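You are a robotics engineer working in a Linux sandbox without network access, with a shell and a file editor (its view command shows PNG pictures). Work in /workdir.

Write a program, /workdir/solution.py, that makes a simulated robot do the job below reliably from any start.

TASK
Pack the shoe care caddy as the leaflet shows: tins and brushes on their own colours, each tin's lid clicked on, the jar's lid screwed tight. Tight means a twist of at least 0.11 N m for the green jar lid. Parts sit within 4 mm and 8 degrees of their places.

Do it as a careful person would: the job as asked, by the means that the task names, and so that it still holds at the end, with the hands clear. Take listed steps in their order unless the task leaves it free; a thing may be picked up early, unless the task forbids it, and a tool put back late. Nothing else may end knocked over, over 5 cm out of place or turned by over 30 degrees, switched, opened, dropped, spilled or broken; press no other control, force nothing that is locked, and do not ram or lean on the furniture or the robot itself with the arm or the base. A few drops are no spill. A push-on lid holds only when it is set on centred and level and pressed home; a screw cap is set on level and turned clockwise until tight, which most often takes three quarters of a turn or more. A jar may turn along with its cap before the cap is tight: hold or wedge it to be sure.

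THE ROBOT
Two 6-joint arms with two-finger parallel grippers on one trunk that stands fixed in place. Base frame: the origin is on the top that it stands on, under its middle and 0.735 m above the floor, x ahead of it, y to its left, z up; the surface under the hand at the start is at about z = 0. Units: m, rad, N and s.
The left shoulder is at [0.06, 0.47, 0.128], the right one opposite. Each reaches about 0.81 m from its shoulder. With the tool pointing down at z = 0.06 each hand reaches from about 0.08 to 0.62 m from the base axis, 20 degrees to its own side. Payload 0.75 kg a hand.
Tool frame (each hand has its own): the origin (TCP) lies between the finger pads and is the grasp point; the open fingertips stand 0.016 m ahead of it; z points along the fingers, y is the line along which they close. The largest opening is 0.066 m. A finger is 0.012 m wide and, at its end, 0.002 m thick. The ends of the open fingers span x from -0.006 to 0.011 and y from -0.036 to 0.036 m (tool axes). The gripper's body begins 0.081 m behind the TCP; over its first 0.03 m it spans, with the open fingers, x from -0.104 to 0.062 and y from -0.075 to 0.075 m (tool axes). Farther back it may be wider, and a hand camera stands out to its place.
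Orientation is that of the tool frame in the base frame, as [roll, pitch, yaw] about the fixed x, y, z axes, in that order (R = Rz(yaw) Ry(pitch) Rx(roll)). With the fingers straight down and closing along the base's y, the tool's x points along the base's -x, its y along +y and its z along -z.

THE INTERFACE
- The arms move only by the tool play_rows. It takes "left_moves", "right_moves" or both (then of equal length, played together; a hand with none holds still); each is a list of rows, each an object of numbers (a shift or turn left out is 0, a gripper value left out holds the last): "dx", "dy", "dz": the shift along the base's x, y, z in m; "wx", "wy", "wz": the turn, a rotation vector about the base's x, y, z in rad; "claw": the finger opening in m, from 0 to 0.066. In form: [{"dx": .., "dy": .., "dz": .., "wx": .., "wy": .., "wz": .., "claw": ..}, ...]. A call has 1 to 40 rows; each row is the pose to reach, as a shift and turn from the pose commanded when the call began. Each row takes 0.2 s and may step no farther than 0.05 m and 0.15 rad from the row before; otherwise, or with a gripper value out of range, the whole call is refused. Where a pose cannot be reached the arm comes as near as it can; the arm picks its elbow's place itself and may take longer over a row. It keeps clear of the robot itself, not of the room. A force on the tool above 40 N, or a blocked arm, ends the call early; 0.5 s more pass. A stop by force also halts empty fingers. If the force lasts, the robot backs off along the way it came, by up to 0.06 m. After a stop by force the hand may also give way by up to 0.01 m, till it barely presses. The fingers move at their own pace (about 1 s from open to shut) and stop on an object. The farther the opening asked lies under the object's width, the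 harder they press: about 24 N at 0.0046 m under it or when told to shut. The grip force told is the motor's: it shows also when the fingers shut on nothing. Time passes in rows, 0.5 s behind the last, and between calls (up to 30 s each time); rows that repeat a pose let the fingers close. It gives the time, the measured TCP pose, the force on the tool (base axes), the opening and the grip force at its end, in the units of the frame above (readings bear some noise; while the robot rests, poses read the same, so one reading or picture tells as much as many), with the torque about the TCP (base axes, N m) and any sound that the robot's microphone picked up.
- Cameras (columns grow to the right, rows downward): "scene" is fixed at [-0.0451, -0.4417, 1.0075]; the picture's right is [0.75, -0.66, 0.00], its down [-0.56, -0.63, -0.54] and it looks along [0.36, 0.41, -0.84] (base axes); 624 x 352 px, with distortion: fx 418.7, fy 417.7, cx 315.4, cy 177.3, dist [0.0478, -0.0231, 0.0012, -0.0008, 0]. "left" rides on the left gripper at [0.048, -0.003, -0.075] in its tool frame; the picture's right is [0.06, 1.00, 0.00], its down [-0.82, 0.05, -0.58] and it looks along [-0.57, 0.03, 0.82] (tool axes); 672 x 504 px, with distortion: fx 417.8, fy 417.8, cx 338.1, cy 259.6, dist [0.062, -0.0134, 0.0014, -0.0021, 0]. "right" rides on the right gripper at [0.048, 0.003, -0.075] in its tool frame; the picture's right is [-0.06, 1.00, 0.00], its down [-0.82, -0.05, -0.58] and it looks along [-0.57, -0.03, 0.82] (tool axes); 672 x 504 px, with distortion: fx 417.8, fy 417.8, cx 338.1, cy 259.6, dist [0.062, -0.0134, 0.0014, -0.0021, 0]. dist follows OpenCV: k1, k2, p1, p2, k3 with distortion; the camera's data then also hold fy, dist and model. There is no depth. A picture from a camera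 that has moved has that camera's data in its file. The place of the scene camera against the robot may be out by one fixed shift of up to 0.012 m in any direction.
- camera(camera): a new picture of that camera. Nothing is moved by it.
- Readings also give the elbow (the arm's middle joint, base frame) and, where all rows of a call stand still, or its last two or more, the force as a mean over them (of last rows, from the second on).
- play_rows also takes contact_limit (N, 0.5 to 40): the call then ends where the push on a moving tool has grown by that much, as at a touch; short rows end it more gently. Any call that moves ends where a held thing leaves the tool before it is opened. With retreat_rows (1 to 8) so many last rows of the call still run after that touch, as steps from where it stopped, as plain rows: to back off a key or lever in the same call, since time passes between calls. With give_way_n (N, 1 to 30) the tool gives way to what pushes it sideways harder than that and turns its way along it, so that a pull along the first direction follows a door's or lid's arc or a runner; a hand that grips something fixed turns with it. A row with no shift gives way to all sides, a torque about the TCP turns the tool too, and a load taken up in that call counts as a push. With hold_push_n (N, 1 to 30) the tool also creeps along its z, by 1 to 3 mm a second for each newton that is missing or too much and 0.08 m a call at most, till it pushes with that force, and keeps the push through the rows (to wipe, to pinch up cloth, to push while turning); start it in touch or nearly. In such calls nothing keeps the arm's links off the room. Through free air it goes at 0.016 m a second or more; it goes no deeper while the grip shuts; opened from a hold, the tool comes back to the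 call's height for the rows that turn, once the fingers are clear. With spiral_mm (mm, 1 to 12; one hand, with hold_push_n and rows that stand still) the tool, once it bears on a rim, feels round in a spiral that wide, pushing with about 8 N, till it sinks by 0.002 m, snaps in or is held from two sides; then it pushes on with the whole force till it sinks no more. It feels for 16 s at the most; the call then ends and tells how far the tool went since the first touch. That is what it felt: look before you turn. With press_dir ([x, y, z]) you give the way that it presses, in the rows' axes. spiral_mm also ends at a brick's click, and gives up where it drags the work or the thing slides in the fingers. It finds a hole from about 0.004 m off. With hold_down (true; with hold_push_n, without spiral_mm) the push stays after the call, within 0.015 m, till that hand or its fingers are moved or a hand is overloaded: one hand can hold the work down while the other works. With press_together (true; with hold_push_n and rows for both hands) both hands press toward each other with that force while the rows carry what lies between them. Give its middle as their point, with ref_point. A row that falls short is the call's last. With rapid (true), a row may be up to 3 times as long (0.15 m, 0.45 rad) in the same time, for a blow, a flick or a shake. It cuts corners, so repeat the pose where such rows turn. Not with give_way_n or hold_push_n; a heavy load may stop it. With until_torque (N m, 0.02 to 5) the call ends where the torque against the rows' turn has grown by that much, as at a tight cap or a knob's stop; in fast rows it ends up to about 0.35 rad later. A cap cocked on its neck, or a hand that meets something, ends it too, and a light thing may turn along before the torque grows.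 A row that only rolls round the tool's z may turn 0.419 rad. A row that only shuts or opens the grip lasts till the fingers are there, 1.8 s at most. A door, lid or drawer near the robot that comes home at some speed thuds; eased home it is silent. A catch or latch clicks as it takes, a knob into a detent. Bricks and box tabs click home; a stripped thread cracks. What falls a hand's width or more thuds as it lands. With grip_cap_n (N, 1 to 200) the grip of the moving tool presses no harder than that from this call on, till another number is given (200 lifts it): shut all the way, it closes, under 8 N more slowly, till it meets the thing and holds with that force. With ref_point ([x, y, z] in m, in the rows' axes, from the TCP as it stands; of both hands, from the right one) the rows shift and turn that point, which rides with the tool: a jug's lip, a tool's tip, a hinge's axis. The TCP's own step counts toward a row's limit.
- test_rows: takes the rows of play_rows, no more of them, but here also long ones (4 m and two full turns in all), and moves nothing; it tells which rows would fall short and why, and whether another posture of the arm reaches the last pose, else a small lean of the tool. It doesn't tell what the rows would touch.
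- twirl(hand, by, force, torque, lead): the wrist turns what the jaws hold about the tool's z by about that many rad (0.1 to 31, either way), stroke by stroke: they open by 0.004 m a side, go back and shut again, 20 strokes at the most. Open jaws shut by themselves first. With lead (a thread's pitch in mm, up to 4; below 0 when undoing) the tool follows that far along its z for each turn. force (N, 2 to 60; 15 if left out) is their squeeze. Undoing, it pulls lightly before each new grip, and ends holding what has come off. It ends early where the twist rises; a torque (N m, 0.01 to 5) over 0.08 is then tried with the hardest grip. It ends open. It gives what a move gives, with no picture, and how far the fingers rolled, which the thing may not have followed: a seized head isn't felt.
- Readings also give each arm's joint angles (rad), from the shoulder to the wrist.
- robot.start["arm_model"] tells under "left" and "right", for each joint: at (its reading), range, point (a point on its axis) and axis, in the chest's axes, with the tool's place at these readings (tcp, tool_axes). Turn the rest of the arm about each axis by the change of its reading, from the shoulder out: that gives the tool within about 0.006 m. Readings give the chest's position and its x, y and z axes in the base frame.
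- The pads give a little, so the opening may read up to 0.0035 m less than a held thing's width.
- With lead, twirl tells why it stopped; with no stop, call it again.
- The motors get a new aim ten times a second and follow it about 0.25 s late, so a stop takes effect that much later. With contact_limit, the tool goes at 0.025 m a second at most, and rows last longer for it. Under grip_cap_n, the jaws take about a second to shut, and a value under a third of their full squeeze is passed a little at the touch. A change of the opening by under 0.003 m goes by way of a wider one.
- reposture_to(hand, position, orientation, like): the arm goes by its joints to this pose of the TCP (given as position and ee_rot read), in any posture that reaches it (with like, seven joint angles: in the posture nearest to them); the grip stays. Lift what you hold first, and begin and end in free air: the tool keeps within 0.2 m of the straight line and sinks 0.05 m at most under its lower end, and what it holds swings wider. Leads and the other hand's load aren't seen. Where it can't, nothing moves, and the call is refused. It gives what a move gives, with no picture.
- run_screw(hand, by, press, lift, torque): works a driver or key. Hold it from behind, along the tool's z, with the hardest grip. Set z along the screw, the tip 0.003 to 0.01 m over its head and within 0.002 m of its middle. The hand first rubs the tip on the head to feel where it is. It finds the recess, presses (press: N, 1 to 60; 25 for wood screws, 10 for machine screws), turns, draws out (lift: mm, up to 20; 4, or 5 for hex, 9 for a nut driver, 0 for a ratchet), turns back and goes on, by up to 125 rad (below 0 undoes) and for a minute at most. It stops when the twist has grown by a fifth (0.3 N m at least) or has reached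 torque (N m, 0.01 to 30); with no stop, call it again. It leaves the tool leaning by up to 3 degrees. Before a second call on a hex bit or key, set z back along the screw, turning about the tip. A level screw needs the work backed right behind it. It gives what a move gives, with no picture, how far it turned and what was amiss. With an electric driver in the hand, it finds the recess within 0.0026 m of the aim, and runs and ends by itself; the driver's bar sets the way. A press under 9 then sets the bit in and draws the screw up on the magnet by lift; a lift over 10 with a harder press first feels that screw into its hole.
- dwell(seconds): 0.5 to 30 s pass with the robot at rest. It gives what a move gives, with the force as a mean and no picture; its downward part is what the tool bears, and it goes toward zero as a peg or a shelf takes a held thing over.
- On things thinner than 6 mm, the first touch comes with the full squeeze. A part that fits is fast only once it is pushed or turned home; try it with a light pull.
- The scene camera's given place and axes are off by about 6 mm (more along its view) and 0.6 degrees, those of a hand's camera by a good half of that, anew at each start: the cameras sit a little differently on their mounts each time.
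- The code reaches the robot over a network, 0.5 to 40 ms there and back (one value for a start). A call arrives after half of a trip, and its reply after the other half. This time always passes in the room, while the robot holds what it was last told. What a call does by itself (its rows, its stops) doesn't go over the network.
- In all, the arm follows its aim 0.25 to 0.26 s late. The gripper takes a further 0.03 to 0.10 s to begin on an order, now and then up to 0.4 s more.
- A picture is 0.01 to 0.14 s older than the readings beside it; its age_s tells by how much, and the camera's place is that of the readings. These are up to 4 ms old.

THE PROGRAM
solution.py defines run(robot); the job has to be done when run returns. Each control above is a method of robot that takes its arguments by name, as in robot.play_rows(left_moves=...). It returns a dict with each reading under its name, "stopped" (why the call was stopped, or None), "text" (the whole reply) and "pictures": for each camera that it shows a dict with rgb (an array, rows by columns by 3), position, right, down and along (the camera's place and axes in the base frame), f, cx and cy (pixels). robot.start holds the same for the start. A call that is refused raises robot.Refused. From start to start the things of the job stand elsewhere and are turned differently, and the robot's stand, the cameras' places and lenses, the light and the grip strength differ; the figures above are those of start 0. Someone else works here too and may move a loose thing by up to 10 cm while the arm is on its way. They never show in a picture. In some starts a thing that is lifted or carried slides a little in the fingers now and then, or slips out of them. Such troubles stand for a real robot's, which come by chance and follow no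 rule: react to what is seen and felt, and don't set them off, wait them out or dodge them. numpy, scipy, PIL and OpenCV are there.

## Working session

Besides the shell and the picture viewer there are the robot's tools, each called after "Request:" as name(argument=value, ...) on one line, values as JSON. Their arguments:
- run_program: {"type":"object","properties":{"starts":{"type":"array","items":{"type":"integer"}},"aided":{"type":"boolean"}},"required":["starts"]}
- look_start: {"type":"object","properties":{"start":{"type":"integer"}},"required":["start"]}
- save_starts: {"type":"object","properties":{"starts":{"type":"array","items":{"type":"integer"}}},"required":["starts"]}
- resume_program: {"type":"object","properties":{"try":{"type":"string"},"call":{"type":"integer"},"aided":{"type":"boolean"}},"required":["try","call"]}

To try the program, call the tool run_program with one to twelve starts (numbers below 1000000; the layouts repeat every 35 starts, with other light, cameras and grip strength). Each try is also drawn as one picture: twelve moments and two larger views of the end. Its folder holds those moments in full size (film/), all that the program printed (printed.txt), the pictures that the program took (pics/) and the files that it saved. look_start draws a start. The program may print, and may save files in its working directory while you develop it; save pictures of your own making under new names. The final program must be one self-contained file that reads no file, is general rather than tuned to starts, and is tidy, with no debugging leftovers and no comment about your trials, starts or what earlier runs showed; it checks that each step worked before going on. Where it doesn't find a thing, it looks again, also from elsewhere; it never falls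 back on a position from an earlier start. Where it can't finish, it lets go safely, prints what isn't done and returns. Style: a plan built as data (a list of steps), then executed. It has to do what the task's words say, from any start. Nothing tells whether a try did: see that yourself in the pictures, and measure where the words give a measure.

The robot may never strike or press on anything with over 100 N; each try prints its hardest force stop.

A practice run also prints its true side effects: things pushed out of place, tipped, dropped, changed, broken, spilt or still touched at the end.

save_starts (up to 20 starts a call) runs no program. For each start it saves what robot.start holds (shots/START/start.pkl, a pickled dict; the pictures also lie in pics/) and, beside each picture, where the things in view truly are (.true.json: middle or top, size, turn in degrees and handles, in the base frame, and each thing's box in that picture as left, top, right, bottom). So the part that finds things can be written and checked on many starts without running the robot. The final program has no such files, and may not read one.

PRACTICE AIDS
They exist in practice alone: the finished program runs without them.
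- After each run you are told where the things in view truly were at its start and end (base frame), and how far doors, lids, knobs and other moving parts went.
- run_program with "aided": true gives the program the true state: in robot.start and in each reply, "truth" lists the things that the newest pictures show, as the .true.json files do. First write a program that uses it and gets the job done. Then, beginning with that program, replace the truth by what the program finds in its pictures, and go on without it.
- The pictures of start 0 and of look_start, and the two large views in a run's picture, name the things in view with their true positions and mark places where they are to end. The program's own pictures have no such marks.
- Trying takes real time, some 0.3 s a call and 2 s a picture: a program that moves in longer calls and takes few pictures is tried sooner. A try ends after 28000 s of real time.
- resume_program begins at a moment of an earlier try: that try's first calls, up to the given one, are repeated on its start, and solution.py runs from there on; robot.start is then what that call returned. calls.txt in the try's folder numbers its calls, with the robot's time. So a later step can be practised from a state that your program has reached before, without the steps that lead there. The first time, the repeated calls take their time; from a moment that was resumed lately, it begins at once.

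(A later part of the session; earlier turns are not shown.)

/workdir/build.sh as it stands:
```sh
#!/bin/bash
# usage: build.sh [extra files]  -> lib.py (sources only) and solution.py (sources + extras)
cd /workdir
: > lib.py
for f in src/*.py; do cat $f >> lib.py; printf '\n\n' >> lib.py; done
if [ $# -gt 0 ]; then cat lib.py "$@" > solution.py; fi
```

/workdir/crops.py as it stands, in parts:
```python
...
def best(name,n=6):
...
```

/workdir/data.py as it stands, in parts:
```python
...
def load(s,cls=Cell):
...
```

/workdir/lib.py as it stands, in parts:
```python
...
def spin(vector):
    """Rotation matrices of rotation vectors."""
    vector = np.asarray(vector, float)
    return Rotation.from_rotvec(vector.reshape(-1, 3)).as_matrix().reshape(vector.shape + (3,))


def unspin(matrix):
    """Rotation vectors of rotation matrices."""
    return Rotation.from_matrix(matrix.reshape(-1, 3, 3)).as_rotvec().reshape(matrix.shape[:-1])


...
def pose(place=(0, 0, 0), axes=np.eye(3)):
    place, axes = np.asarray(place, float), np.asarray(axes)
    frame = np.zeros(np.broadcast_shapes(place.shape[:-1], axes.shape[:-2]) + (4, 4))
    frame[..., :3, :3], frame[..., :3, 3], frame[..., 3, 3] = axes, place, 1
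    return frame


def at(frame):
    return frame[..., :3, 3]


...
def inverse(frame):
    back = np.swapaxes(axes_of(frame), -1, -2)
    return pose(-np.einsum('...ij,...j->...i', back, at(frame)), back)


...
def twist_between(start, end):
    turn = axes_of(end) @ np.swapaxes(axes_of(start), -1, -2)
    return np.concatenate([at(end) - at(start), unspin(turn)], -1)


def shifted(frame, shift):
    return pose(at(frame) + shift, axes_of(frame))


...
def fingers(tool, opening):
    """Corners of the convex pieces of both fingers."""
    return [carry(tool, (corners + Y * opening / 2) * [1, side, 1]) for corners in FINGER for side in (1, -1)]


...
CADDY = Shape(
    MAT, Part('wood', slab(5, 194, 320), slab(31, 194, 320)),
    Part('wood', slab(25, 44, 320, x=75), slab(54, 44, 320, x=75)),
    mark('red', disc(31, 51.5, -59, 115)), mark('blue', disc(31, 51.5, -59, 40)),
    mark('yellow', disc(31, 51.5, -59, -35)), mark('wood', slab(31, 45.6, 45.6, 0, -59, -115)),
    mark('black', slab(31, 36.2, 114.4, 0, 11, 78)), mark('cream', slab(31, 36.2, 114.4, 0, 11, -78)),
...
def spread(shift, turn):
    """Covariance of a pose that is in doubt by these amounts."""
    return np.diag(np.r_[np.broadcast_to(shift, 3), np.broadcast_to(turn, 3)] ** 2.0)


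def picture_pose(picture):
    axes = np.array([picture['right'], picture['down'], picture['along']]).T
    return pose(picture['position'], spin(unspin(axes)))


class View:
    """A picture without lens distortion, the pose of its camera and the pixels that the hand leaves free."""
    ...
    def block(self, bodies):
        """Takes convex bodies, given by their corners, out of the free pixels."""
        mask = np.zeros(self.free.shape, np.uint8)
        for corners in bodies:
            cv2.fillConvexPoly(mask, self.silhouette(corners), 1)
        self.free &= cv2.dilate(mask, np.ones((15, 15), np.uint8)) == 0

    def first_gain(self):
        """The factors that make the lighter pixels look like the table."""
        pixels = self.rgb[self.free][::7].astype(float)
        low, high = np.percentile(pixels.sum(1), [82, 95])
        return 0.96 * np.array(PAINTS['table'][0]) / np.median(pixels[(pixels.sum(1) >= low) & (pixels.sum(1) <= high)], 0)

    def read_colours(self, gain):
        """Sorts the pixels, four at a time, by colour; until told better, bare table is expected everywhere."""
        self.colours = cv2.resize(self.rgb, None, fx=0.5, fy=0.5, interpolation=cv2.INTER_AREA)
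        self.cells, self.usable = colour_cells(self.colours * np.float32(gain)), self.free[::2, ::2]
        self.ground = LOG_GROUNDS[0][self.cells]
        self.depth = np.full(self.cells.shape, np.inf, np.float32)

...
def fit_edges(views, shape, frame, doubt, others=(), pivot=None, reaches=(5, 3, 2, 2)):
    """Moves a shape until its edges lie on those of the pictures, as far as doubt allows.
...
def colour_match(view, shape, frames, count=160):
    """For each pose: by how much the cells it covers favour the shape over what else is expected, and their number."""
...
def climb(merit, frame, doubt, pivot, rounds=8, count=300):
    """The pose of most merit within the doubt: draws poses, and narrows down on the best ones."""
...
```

View /workdir/v/a.png

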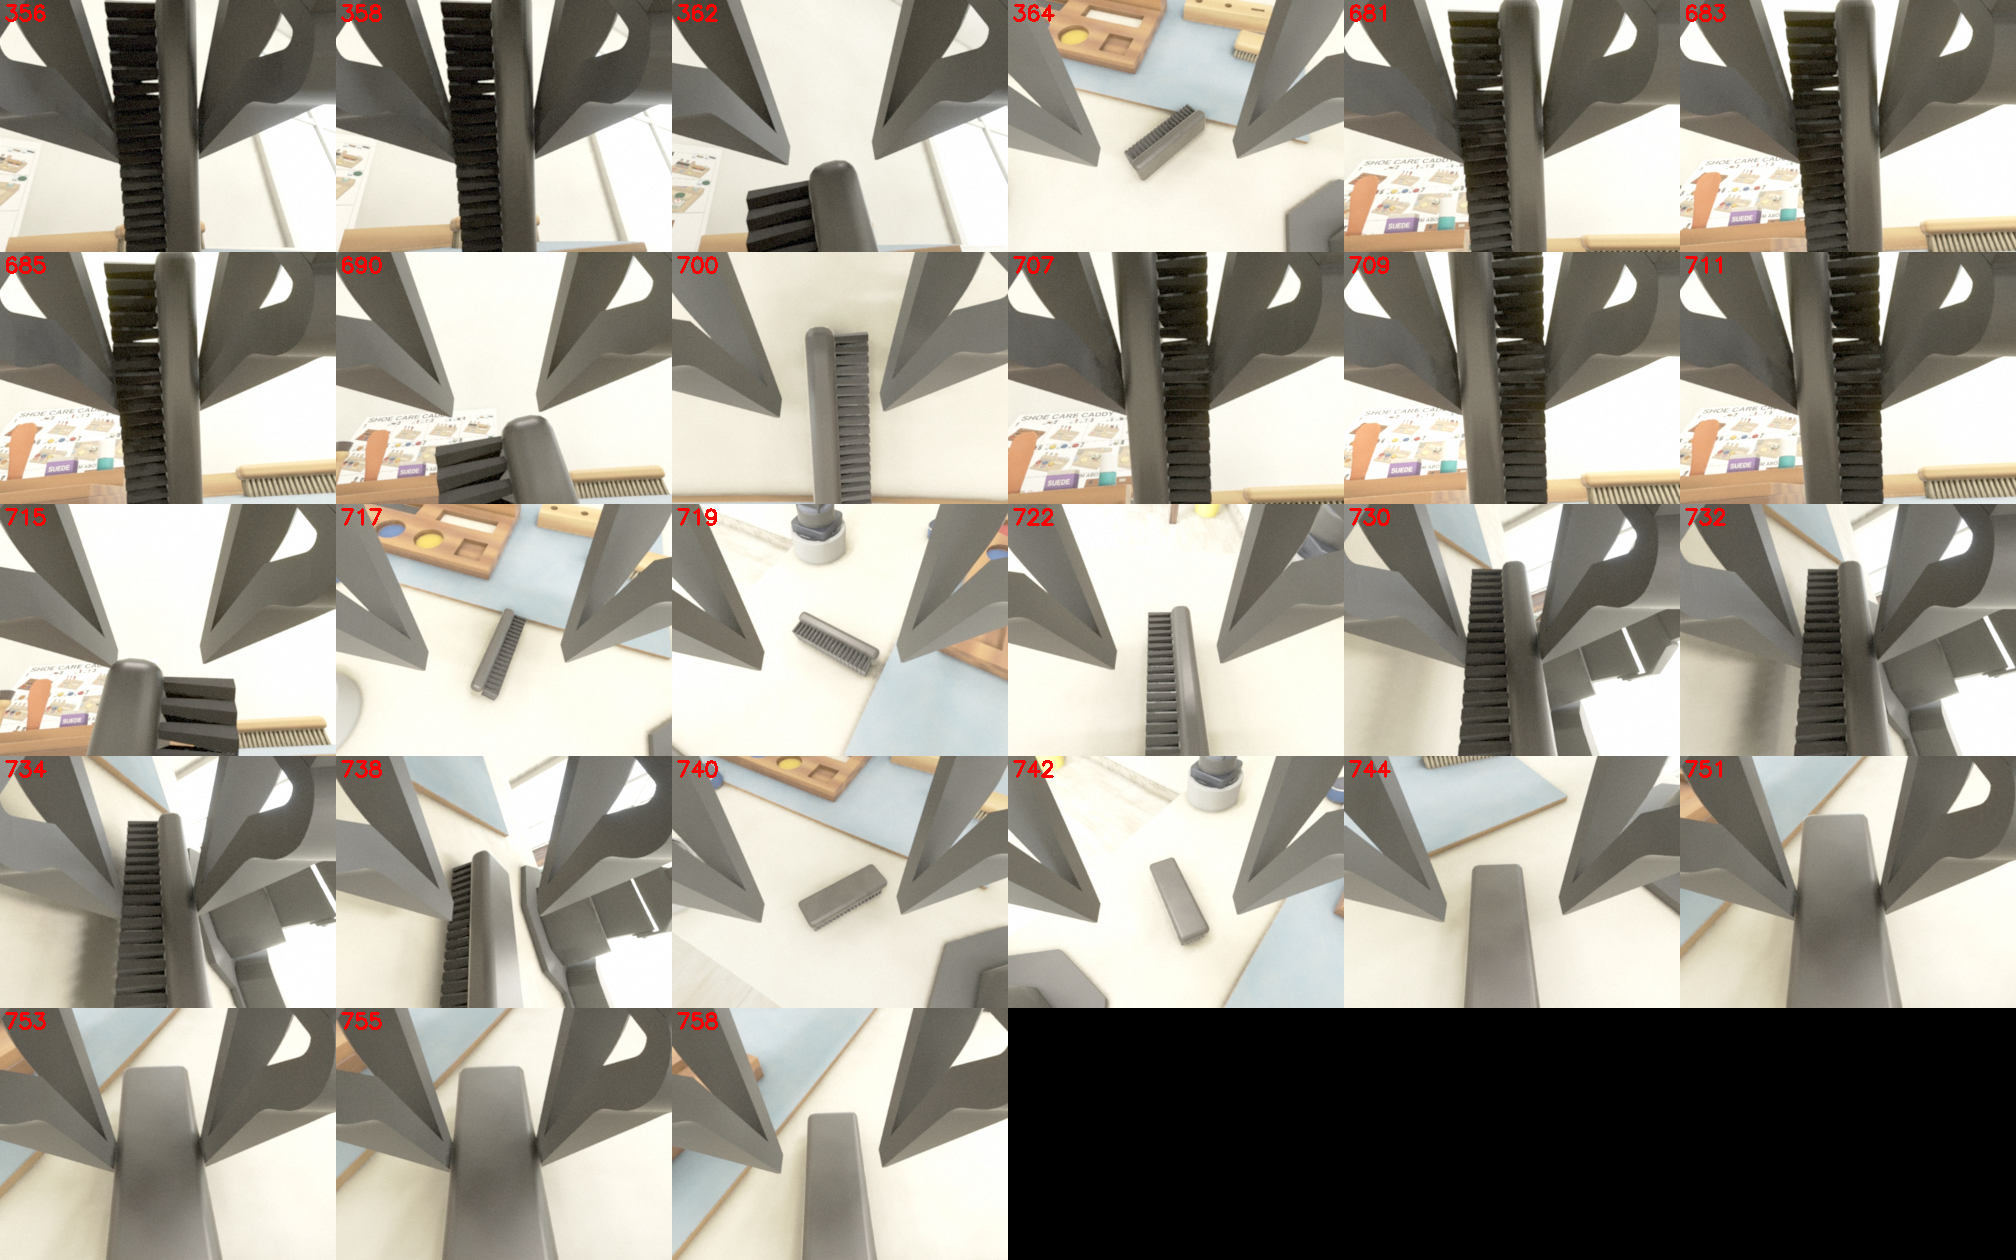

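```bash
cd /workdir && ./build.sh && cat > u1.py <<'E'
# rebuild the search views of 039/166 (black brush on its side)
from data import *
import glob,os
lib.note=lambda *a:None
d='runs/039_start166/pics/'; off=np.array([.358,.042,0])
fs=sorted((int(os.path.basename(f).split('_')[0]),f) for f in glob.glob(d+'*_right.png'))
def mk(f,eye=None,gain=None):
    p=json.load(open(f[:-3]+'json')); p['rgb']=cv2.imread(f)[...,::-1].copy()
    e=shifted(picture_pose(p),-off); V=View(p,e if eye is None else eye)
    mount=pose([.048,.003,-.075],spin(unspin(np.array([[-.06,1,0],[-.82,-.05,-.58],[-.57,-.03,.82]]).T)))
    V.block(fingers(V.eye@inverse(mount),.066)); V.read_colours(gain if gain is not None else V.first_gain()); return V
if __name__=='__main__':
  out=[]
  for n,f in fs:
    j=json.load(open(f[:-3]+'json'))
    if not(305<=n<=745) or j['position'][2]<.19: continue
    V=mk(f,gain=out[0][3] if out else None); e=V.eye; best=(0,)
    for k in(1,2,4):
        F=climb(lambda fr:colour_match(V,CADDY,fr,1500)[0],np.eye(4),spread(.006,.03)*k,at(e),12,200)[1]
        F,_,sh,L=fit_edges([V],CADDY,F,spread(.006,.03),[],at(e),(12,8,8,5,3,2,2))
        if sh>best[0]: best=(sh,inverse(F)@e,L)
        if sh>.7: break
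    print(n,'%.2f %d'%(best[0],best[2]),twist_between(e,best[1])*1e3,flush=True); out.append((n,f,best[1],out[0][3] if out else V.first_gain(),best[0],e))
  pickle.dump(out,open('/tmp/v166.pkl','wb'))
E
OMP_NUM_THREADS=1 python3 u1.py; sed -n '/^class Part/,$p' src/c0_shapes.py
```

```text
315 0.55 1937 [  0.   10.2  -2.6 -13.6 -41.    3.8]
318 0.44 1912 [  3.    2.9   7.6 -47.  -14.7 -10. ]
320 0.80 2534 [  0.2   1.    0.    3.1 -45.5  -2.1]
322 0.45 417 [23.1 -7.5 25.1 -5.6 14.7 30.2]
364 0.87 1427 [  1.8  -2.4   1.2  -4.6 -39.8   2.4]
367 0.25 63 [-38.3  -6.1  -6.1 -84.1 235.1 112.4]
386 0.57 316 [-30.4   2.5 -18.8 -65.9 263.6  25.1]
388 0.19 68 [-42.6   0.1  -3.1 -75.3 236.5  46.3]
390 0.42 366 [-22.8  -9.5 -21.1  28.6 274.    6.7]
392 0.25 91 [-21.3  -0.8  -5.7  10.  102.9  41.9]
412 0.86 1334 [ -0.2  -0.3   0.5  -8.7 -46.2  -1.3]
414 0.18 69 [-25.3  -3.7  -3.3  -9.6 154.9  23.6]
416 0.43 239 [-26.9  -5.5 -20.9 -43.4 270.2  12.1]
419 0.12 51 [-23.7 -11.2  -5.8 -24.3 157.8  65.8]
439 0.86 1327 [ -0.2  -0.6   1.   -9.  -45.8  -1.3]
441 0.12 37 [-28.5  -1.9  -5.8 -59.5 267.7 101.6]
443 0.36 256 [-25.2  -4.7 -18.1 -36.8 288.1  24.9]
445 0.15 59 [-20.    1.3  -1.7  10.9 113.8  31.4]
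465 0.89 1456 [ -1.1   1.4   0.7 -13.2 -48.4  -2.3]
467 0.20 81 [-18.5  -8.8  -0.7 -77.6 169.3  32.9]
469 0.28 442 [ -7.3  -0.4  -3.1 116.7  -2.8 -55.5]
471 0.11 44 [-24.2  -7.9  -8.2 -66.9 175.9   7.9]
482 0.57 2017 [ -0.3   9.4  -2.2 -16.6 -40.6   2.3]
484 0.56 2458 [  3.6  -1.2  -1.4 -18.7 -29.1   0.3]
486 0.84 1683 [  2.3  -0.6   0.1  -0.9 -41.5  -0.5]
488 0.11 45 [-13.4  -2.3  -5.8 -59.9 118.3  36. ]
508 0.86 1439 [ -0.7   0.8  -0.8 -10.5 -49.3  -1.2]
510 0.22 78 [-33.7 -10.4  -3.6 -86.1 241.6  93.1]
512 0.29 429 [ -3.4  -8.3   0.6  42.1 -29.8 -13.5]
514 0.18 66 [-12.   -9.3  -2.5 -46.3 132.7  31.6]
534 0.38 188 [-26.1  -3.  -16.2 -71.5 282.4  65.2]
536 0.23 55 [-43.8  -1.7 -12.  -57.1 211.  115.4]
538 0.47 414 [-26.2  -0.  -20.4  -4.6 276.  -28.4]
540 0.21 28 [-34.   -4.8  -2.4 -61.4 157.1 215.9]
561 0.34 179 [-25.9  -0.9 -19.5 -31.7 291.2  24.4]
563 0.22 95 [-38.8 -18.9   1.4 -25.1 222.3  87.8]
565 0.30 255 [-24.4  -0.3 -24.   79.3 256.4 -11.8]
567 0.20 79 [-31.3  -2.3  -6.5  -5.8 164.7 -14.9]
586 0.87 1294 [ -0.2  -1.4   1.   -9.4 -46.3   0.7]
588 0.21 84 [-18.7  -7.6   0.1 -12.  180.4  61.7]
590 0.38 324 [-27.8  -3.6 -16.   72.3 257.7  61.1]
592 0.09 38 [-29.6   7.    1.8 -74.9 157.6 -12.8]
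611 0.40 272 [-24.3   2.1 -14.6  26.4 277.   -2.7]
613 0.18 64 [-27.8   4.5   4.3  54.5 244.5 158.1]
615 0.30 340 [-36.3   5.7   2.1 173.3 177.5 -89.6]
617 0.18 74 [-23.4  -9.2 -14.2 -80.2 159.3  59.1]
637 0.42 205 [-26.6  -1.9 -24.3 -18.4 284.5  11. ]
639 0.24 98 [-42.4 -13.9  -4.8 -21.9 217.1  81.8]
641 0.44 287 [-27.6   1.2 -26.7 -18.1 257.4  42.5]
643 0.12 43 [-24.    1.2   1.2  14.9 100.3  40.5]
666 0.40 223 [-31.1  -0.9 -15.2 -19.7 275.2   2.3]
668 0.15 54 [-10.1  -9.1   3.6 -96.2  92.4 -57.3]
670 0.48 415 [-28.7  -3.  -19.3 -28.9 276.    1. ]
672 0.18 67 [-18.5  -3.9   0.8 -17.4  89.1  79.5]
692 0.38 718 [-15.8   6.3 -14.8  14.6 -80.5 -38.7]
694 0.23 155 [ -8.7  -1.1   1.  117.   35.1 -24.4]
696 0.28 470 [-12.6  -2.5  -5.1  56.3 -41.1 -33.2]
698 0.51 45 [-34.9   3.6  10.  116.9 229.7  52.6]
717 0.82 1658 [ -0.2   1.    2.  -10.9 -42.2  -2.5]
719 0.21 99 [ 14.2  -0.5  -8.1 148.2 120.7 -49.7]
740 0.50 130 [-16.7 -12.2 -10.5  46.7 249.8  -8.7]
742 0.11 22 [ -0.4 -16.8   5.1  18.1 232.4 -37.1]
class Part:
    """A convex body of one paint. A mark is paint only: it neither hides nor blocks."""

    def __init__(self, paint, *corners, mark=False):
        self.paint, self.mark = list(PAINTS).index(paint), mark
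        self.hull = ConvexHull(np.unique(np.vstack(corners).round(4), axis=0) * MM)
        self.corners = self.hull.points[self.hull.vertices]
        self.planes = np.unique(self.hull.equations.round(6), axis=0)
        self.walls = np.unique(np.vstack([self.planes, np.c_[BEVELS, -(self.corners @ BEVELS.T).max(0)].round(6)]), axis=0)

    def height(self, points):
        """How far points lie outside."""
        return (points @ self.walls[:, :3].T + self.walls[:, 3]).max(-1)

    def hides(self, points, eye, margin):
        near = points @ self.planes[:, :3].T + self.planes[:, 3] - margin
        far = self.planes[:, :3] @ eye + self.planes[:, 3] - margin
        cross = near / np.where(np.abs(near - far) < 1e-12, 1e-12, near - far)
        enter, leave = np.where(near > 0, cross, 0).max(1), np.where(far > 0, cross, 1).min(1)
        return (enter < leave) & ~((near > 0) & (far > 0)).any(1)

    def edges(self, spacing):
        rows, hull = [], self.hull
        for face, (ends, others) in enumerate(zip(hull.simplices, hull.neighbors)):
            for skip, other in enumerate(others):
                normals = hull.equations[[face, other], :3]
                if other > face and normals[0] @ normals[1] < 0.9999:
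                    rows += edge_rows(*hull.points[np.delete(ends, skip)], normals, spacing)
        return np.array(rows)

    def skin(self, spacing):
        """Points spread evenly over the faces, and their normals."""
        corners = self.hull.points[self.hull.simplices]
        areas = np.cumsum(size(np.cross(corners[:, 1] - corners[:, 0], corners[:, 2] - corners[:, 0]))) / 2
        order = np.arange(int(areas[-1] / spacing ** 2) + 1) + 0.5
        faces = np.searchsorted(areas, order / len(order) * areas[-1])
        out, across = np.sqrt(order * 0.7549 % 1), order * 0.5698 % 1
        shares = np.stack([1 - out, out * across, out * (1 - across)], 1)
        return np.einsum('nk,nkd->nd', shares, corners[faces]), self.hull.equations[faces, :3]


def mark(paint, outline, inward=-Z):
    """A patch of paint with this outline, on a face that has the body on its inward side."""
    return Part(paint, outline - 0.05 * inward, outline + 0.5 * inward, mark=True)


class Shape:
    """A union of parts, with the edges and the skin by which pictures are matched.

    If of its top and bottom one is patterned and the other plain, `pattern` gives the half sides of a patch on them (mm)
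    and which is the patterned one (1 for the top, -1 for the bottom).
    """

    def __init__(self, *parts, spacing=3 * MM, pattern=None):
        self.parts, self.spacing, self.pattern = parts, spacing, pattern
        self.solids = [part for part in parts if not part.mark]
        self.corners = np.vstack([part.corners for part in self.solids])
        self.low, self.high = self.corners.min(0), self.corners.max(0)
        self.middle, self.reach = (self.low + self.high) / 2, size(self.high - self.low) / 2
        edges, skin = [], []
        for part in parts:
            rows, (points, normals) = part.edges(spacing), part.skin(1.5 * spacing)
            edges.append(rows[self.height(rows[:, :3]) > -0.1 * MM])
            bare = np.min([other.height(points + 0.02 * MM * normals) for other in parts], 0) > 0
            skin.append(np.c_[points, normals, np.full(len(points), part.paint)][bare])
        self.edges, skin = np.vstack(edges), np.vstack(skin)
        self.skin, self.normals, self.paints = skin[:, :3], skin[:, 3:6], skin[:, 6].astype(int)

    def height(self, points):
        return np.min([part.height(points) for part in self.solids], 0)

    def hides(self, points, eye, margin=-0.15 * MM):
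        """Which points this shape hides from the eye; all are given in its own frame."""
        rays, hidden = unit(points - eye), np.zeros(len(points), bool)
        close = size(np.cross(rays, self.middle - eye)) < self.reach + margin
        for part in self.solids if close.any() else ():
            hidden[close] |= part.hides(points[close], eye, margin)
        return hidden

    def outline(self, eye):
        """The contours and creases that the eye sees, as edge rows that end with 1 for a contour."""
        rows = self.edges
        first, second = (((eye - rows[:, :3]) * rows[:, i:i + 3]).sum(1) > 0 for i in (6, 9))
        sharp = (rows[:, 6:9] * rows[:, 9:12]).sum(1) < 0.5
        rows = np.c_[rows, first != second][(first != second) | (first & sharp)]
        return rows[~self.hides(rows[:, :3], eye)]


def shell(paint, thickness, rings):
    """A thin body whose edges curl toward y. Each ring gives its height, its half width and its curl."""
    angles = np.radians([0, 25, 48, 70, 90, 110, 132, 155, 180, 205, 228, 250, 270, 290, 312, 335])
    grid = np.array([np.c_[half * np.cos(angles), thickness / 2 * (np.sin(angles) - 1) + curl * np.cos(angles) ** 2,
                           np.full(16, z)] for z, half, curl in rings])
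    shape = Shape(*(Part(paint, *grid[ring:ring + 2, np.r_[side:side + 3, -side - 2:1 - side]])
                    for ring in range(len(rings) - 1) for side in (0, 2, 4, 6)))
    grid, after = grid * MM, np.roll(grid, -1, 1) * MM
    faces = np.vstack([[[-Z] * 16], unit(np.cross(after[1:] - grid[:-1], grid[1:] - after[:-1])), [[Z] * 16]])
    rows = []
    for ring, side in np.ndindex(grid.shape[:2]):
        rows += edge_rows(grid[ring, side], after[ring, side], faces[ring:ring + 2, side], shape.spacing)
        if ring:
            rows += edge_rows(*grid[ring - 1:ring + 1, side], faces[ring, [side - 1, side]], shape.spacing)
    shape.edges = np.array(rows)
    return shape
```

```bash
cd /workdir && grep -n "pattern\|flip" src/*.py | cut -c1-170; grep -n "tilt" runs/035_start140/notes.txt | head -5 | cut -c1-200; sed -n 1,40p src/c0_shapes.py; cat f12.py | head -50; cat par.sh
```

```text
src/c0_shapes.py:75:    If of its top and bottom one is patterned and the other plain, `pattern` gives the half sides of a patch on them (mm)
src/c0_shapes.py:76:    and which is the patterned one (1 for the top, -1 for the bottom).
src/c0_shapes.py:79:    def __init__(self, *parts, spacing=3 * MM, pattern=None):
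src/c0_shapes.py:80:        self.parts, self.spacing, self.pattern = parts, spacing, pattern
src/d_models.py:62:def flipped(axis, height):
src/d_models.py:72:    Let go at a tilt of `topples`, it tips onto its foot. Turned by `flip`, it looks much the same.
src/d_models.py:75:    def __init__(self, shape, turns, rests, pinches, topples=(), flip=None, pad=PAD, unseen=0.0):
src/d_models.py:76:        self.shape, self.turns, self.rests, self.topples, self.flip = shape, turns, np.array(rests), topples, flip
src/d_models.py:97:                flip=flipped(X, 11))
src/d_models.py:102:                  mark(colour, disc(10, 46.5)), mark(colour, disc(10, 43.5)), mark(colour, disc(0, 50.6), Z), pattern=(12, 12, 1))
src/d_models.py:105:                flip=flipped(X, 5))
src/d_models.py:112:                  spacing=4 * MM, pattern=(45, 10, -1))
src/d_models.py:116:                [about(X, 28 * DEG), about(Y, 40 * DEG), about(Y, 52 * DEG)], flipped(X, 17))
src/d_models.py:126:           JAR_SIDES + [(0, 0, 47, about(Z, k * np.pi / 8) @ Y, 34, 0.6) for k in range(4)], flip=flipped(X, 22.7))
src/d_models.py:128:JAR_LID = Kind(Shape(Part('green', disc(0, 41), disc(14, 41)), mark('green', disc(0, 35), Z), pattern=(12, 12, -1)),
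src/d_models.py:130:               flip=flipped(X, 7), pad=PAD * Z, unseen=1.0)
src/d_models.py:138:               (0, (-6, 6), (9, 29, 49), X, 40, SPARE), (0, 6, 29, Z, 58, SPARE + 1)], flip=flipped(X, 34))
src/d_models.py:148:             (0, 0, (12, 32), X, 23, SPARE), (0, -1, 12, Y, 4, SPARE)], flip=flipped(Z, 0))
src/e_vision.py:243:    """How patterned a flat patch looks, given as a grid of points 1 mm apart; None if too little of it shows."""
src/e_vision.py:255:def pattern_merit(views, shape, frame):
src/e_vision.py:256:    """Above 0 if a thing's pattern shows on the face where it should; below 0 if the thing seems to be the wrong way up."""
src/e_vision.py:257:    length, width, patterned = shape.pattern
src/e_vision.py:264:            return 0.2 * busy if busy == (side == patterned) else -0.5
src/f_find.py:90:        self.pattern = pattern_merit(views, shape, self.frame) if shape.pattern else 0.0
src/f_find.py:91:        self.merit = self.share + 0.2 * min(self.odds, 5 * self.share) + self.pattern
src/f_find.py:116:    return 0.1 * (frame[2, 2] < 0.9) + 0.1 * (frame[2, 2] < -0.5 and not shape.pattern)
src/f_find.py:155:    if found and kind.flip is not None:
src/f_find.py:156:        best = max(found, key=lambda sighting: sighting.merit - sighting.pattern)
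src/f_find.py:157:        found.append(sight(best.views, kind, best.frame @ kind.flip, others, 0.003, 0.1))
src/h_pack.py:192:        if seen.share < (0.7 if seen.odds < -0.5 else 0.55 if moved else 0.35) or seen.pattern < 0:
src/i_job.py:23:            thing.place = thing.place @ HORN.flip  # its slot takes it either way; its upper side goes toward the robot
# ---------------------------------------------------------------- shapes

BEVELS = unit(np.delete(np.mgrid[-1:2, -1:2, -1:2].reshape(3, -1).T, 13, 0))


def slab(z, length, width, corner=0.0, x=0.0, y=0.0):
    """Corners of a level rectangle, rounded by corner. All sizes of shapes are given in mm."""
    steps = int(min(10, np.ceil(2.5 * np.sqrt(corner))))
    angles = (np.arange(4)[:, None] + np.linspace(0, 1, steps + 1)) * np.pi / 2
    hubs = np.array([[1, 1], [-1, 1], [-1, -1], [1, -1]]) * (np.array([length, width]) / 2 - corner)
    rim = (hubs[:, None] + corner * np.stack([np.cos(angles), np.sin(angles)], -1)).reshape(-1, 2)
    return np.c_[rim + [x, y], np.full(len(rim), z)]


def disc(z, diameter, x=0.0, y=0.0):
    return slab(z, diameter, diameter, diameter / 2, x, y)


def edge_rows(start, end, normals, spacing):
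    """Rows of: a point on an edge, its direction, the normals of its two faces, its share of the length."""
    count = int(size(end - start) / spacing) + 1
    rest = np.r_[unit(end - start), np.ravel(normals), size(end - start) / count]
    return [np.r_[start + (end - start) * (i + 0.5) / count, rest] for i in range(count)]


class Part:
    """A convex body of one paint. A mark is paint only: it neither hides nor blocks."""

    def __init__(self, paint, *corners, mark=False):
        self.paint, self.mark = list(PAINTS).index(paint), mark
        self.hull = ConvexHull(np.unique(np.vstack(corners).round(4), axis=0) * MM)
        self.corners = self.hull.points[self.hull.vertices]
        self.planes = np.unique(self.hull.equations.round(6), axis=0)
        self.walls = np.unique(np.vstack([self.planes, np.c_[BEVELS, -(self.corners @ BEVELS.T).max(0)].round(6)]), axis=0)

    def height(self, points):
        """How far points lie outside."""
        return (points @ self.walls[:, :3].T + self.walls[:, 3]).max(-1)

    def hides(self, points, eye, margin):
from data import *
import time
for s in map(int,sys.argv[1:]):
    C=load(s); t0=time.time(); txt=''
    for A in C.arms:
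        own=[V for V in C.views if V.side==A.side]; A.gain=matched_gain(own)
        for V in own:
            V.read_colours(A.gain)
            V.furnish(C.furniture(),True)
    for least,count in((1.05,3),(.9,4),(.75,6)): d=C.recognise(C.views,least,count)
    for th in C.things:
        if th.frame is None: continue
        m=carry(th.frame,th.shape.middle[None])[0]; t=min([t for t in C.truth if t['name']==TN[th.name]],key=lambda t:size(m-t['c'])); e=size(m-t['c'])*1e3; tl=np.arccos(th.frame[2,2].clip(-1,1))/DEG
        if e>2.5 or abs(tl-t['tilt'])>4: txt+=' | %s e%.0f tilt %.0f/%d'%(th.name,e,tl,t['tilt'])
    print(s,'time %.0f'%(time.time()-t0),'missing',[t.name for t in C.missing()],['%.2f'%g.merit for g in d],txt,flush=True)
#!/bin/bash
export OMP_NUM_THREADS=1 OPENBLAS_NUM_THREADS=1
python3 $1 0 1 2 3 5 6 > /tmp/a.txt 2>&1 & python3 $1 8 9 12 21 27 29 >/tmp/b.txt 2>&1; wait; cat /tmp/a.txt /tmp/b.txt
```

```bash
cd /workdir && md5sum solution.py bak/c14a/solution_clean.py && diff -r src bak/c14a/src && echo same && wc -l solution.py src/*.py && ls
```

```text
0e176228d46e8d02f0b90c7c655ef58e  solution.py
0e176228d46e8d02f0b90c7c655ef58e  bak/c14a/solution_clean.py
same
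  2296 solution.py
    92 src/a_math.py
   270 src/b_arm.py
    32 src/c00_paints.py
   129 src/c0_shapes.py
   126 src/c1_room.py
   205 src/d_models.py
   280 src/e_vision.py
   216 src/f_find.py
   293 src/g_cell.py
   392 src/h_pack.py
   259 src/i_job.py
  4590 total
__pycache__
an1.py
b1.py
bak
build.sh
bundle.py
c1.py
c2.py
c3.py
c4.py
c5.py
c6.py
c7.py
c8.py
c9.py
cal1.txt
cal2.pkl
cal3.pkl
cam.py
camerr.py
crops.py
data.py
dev.cfg
dev.py
dev0.py
devlog.py
devx.py
dump.py
e1.py
ed.py
edges.py
errm.py
errm2.py
errm3.py
exp1.py
exp2.py
exp3.py
exp4.py
exp5.py
exp6.py
exp7.py
exp8.py
exp9.py
f1.py
f10.py
f11.py
f12.py
f13.py
f14.py
f2.py
f3.py
f4.py
f5.py
f6.py
f7.py
f8.py
f9.py
fake.py
final.sh
fitcal.py
fric.py
fric2.py
g1.py
g2.py
g3.py
g4.py
h1.py
h2.py
h3.py
hs.py
hs2.py
hs3.py
hs4.py
hs5.py
ins.py
j1.py
j2.py
j3.py
k1.py
k2.py
kin.py
lay.py
lf.py
lib.py
ls_v.py
nl.sh
notes.txt
nt.sh
p1.py
p2.py
p3.py
p4.py
p5.py
p6.py
p7.py
p8.py
p9.py
p9b.py
paintpix.pkl
paintpix2.pkl
par.sh
pics
pix.npy
pl.py
poses.pkl
pv.py
q1.py
q2.py
q3.py
q4.py
q5.py
r1.py
r2.py
r3.py
rp.py
rt.py
rt2.py
runs
s1.py
s2.py
sc.py
sc2.py
sh.py
shots
sm.sh
solution.py
src
st.sh
start0
stt.py
t1.py
t2.py
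t3.py
t4.py
t5.py
t6.py
t7.py
t_brush.py
t_daub.py
t_horn.py
t_jar.py
tn.py
tools.py
truth_all.json
tune.py
u1.py
v
views.pkl
vm.py
vw.py
```

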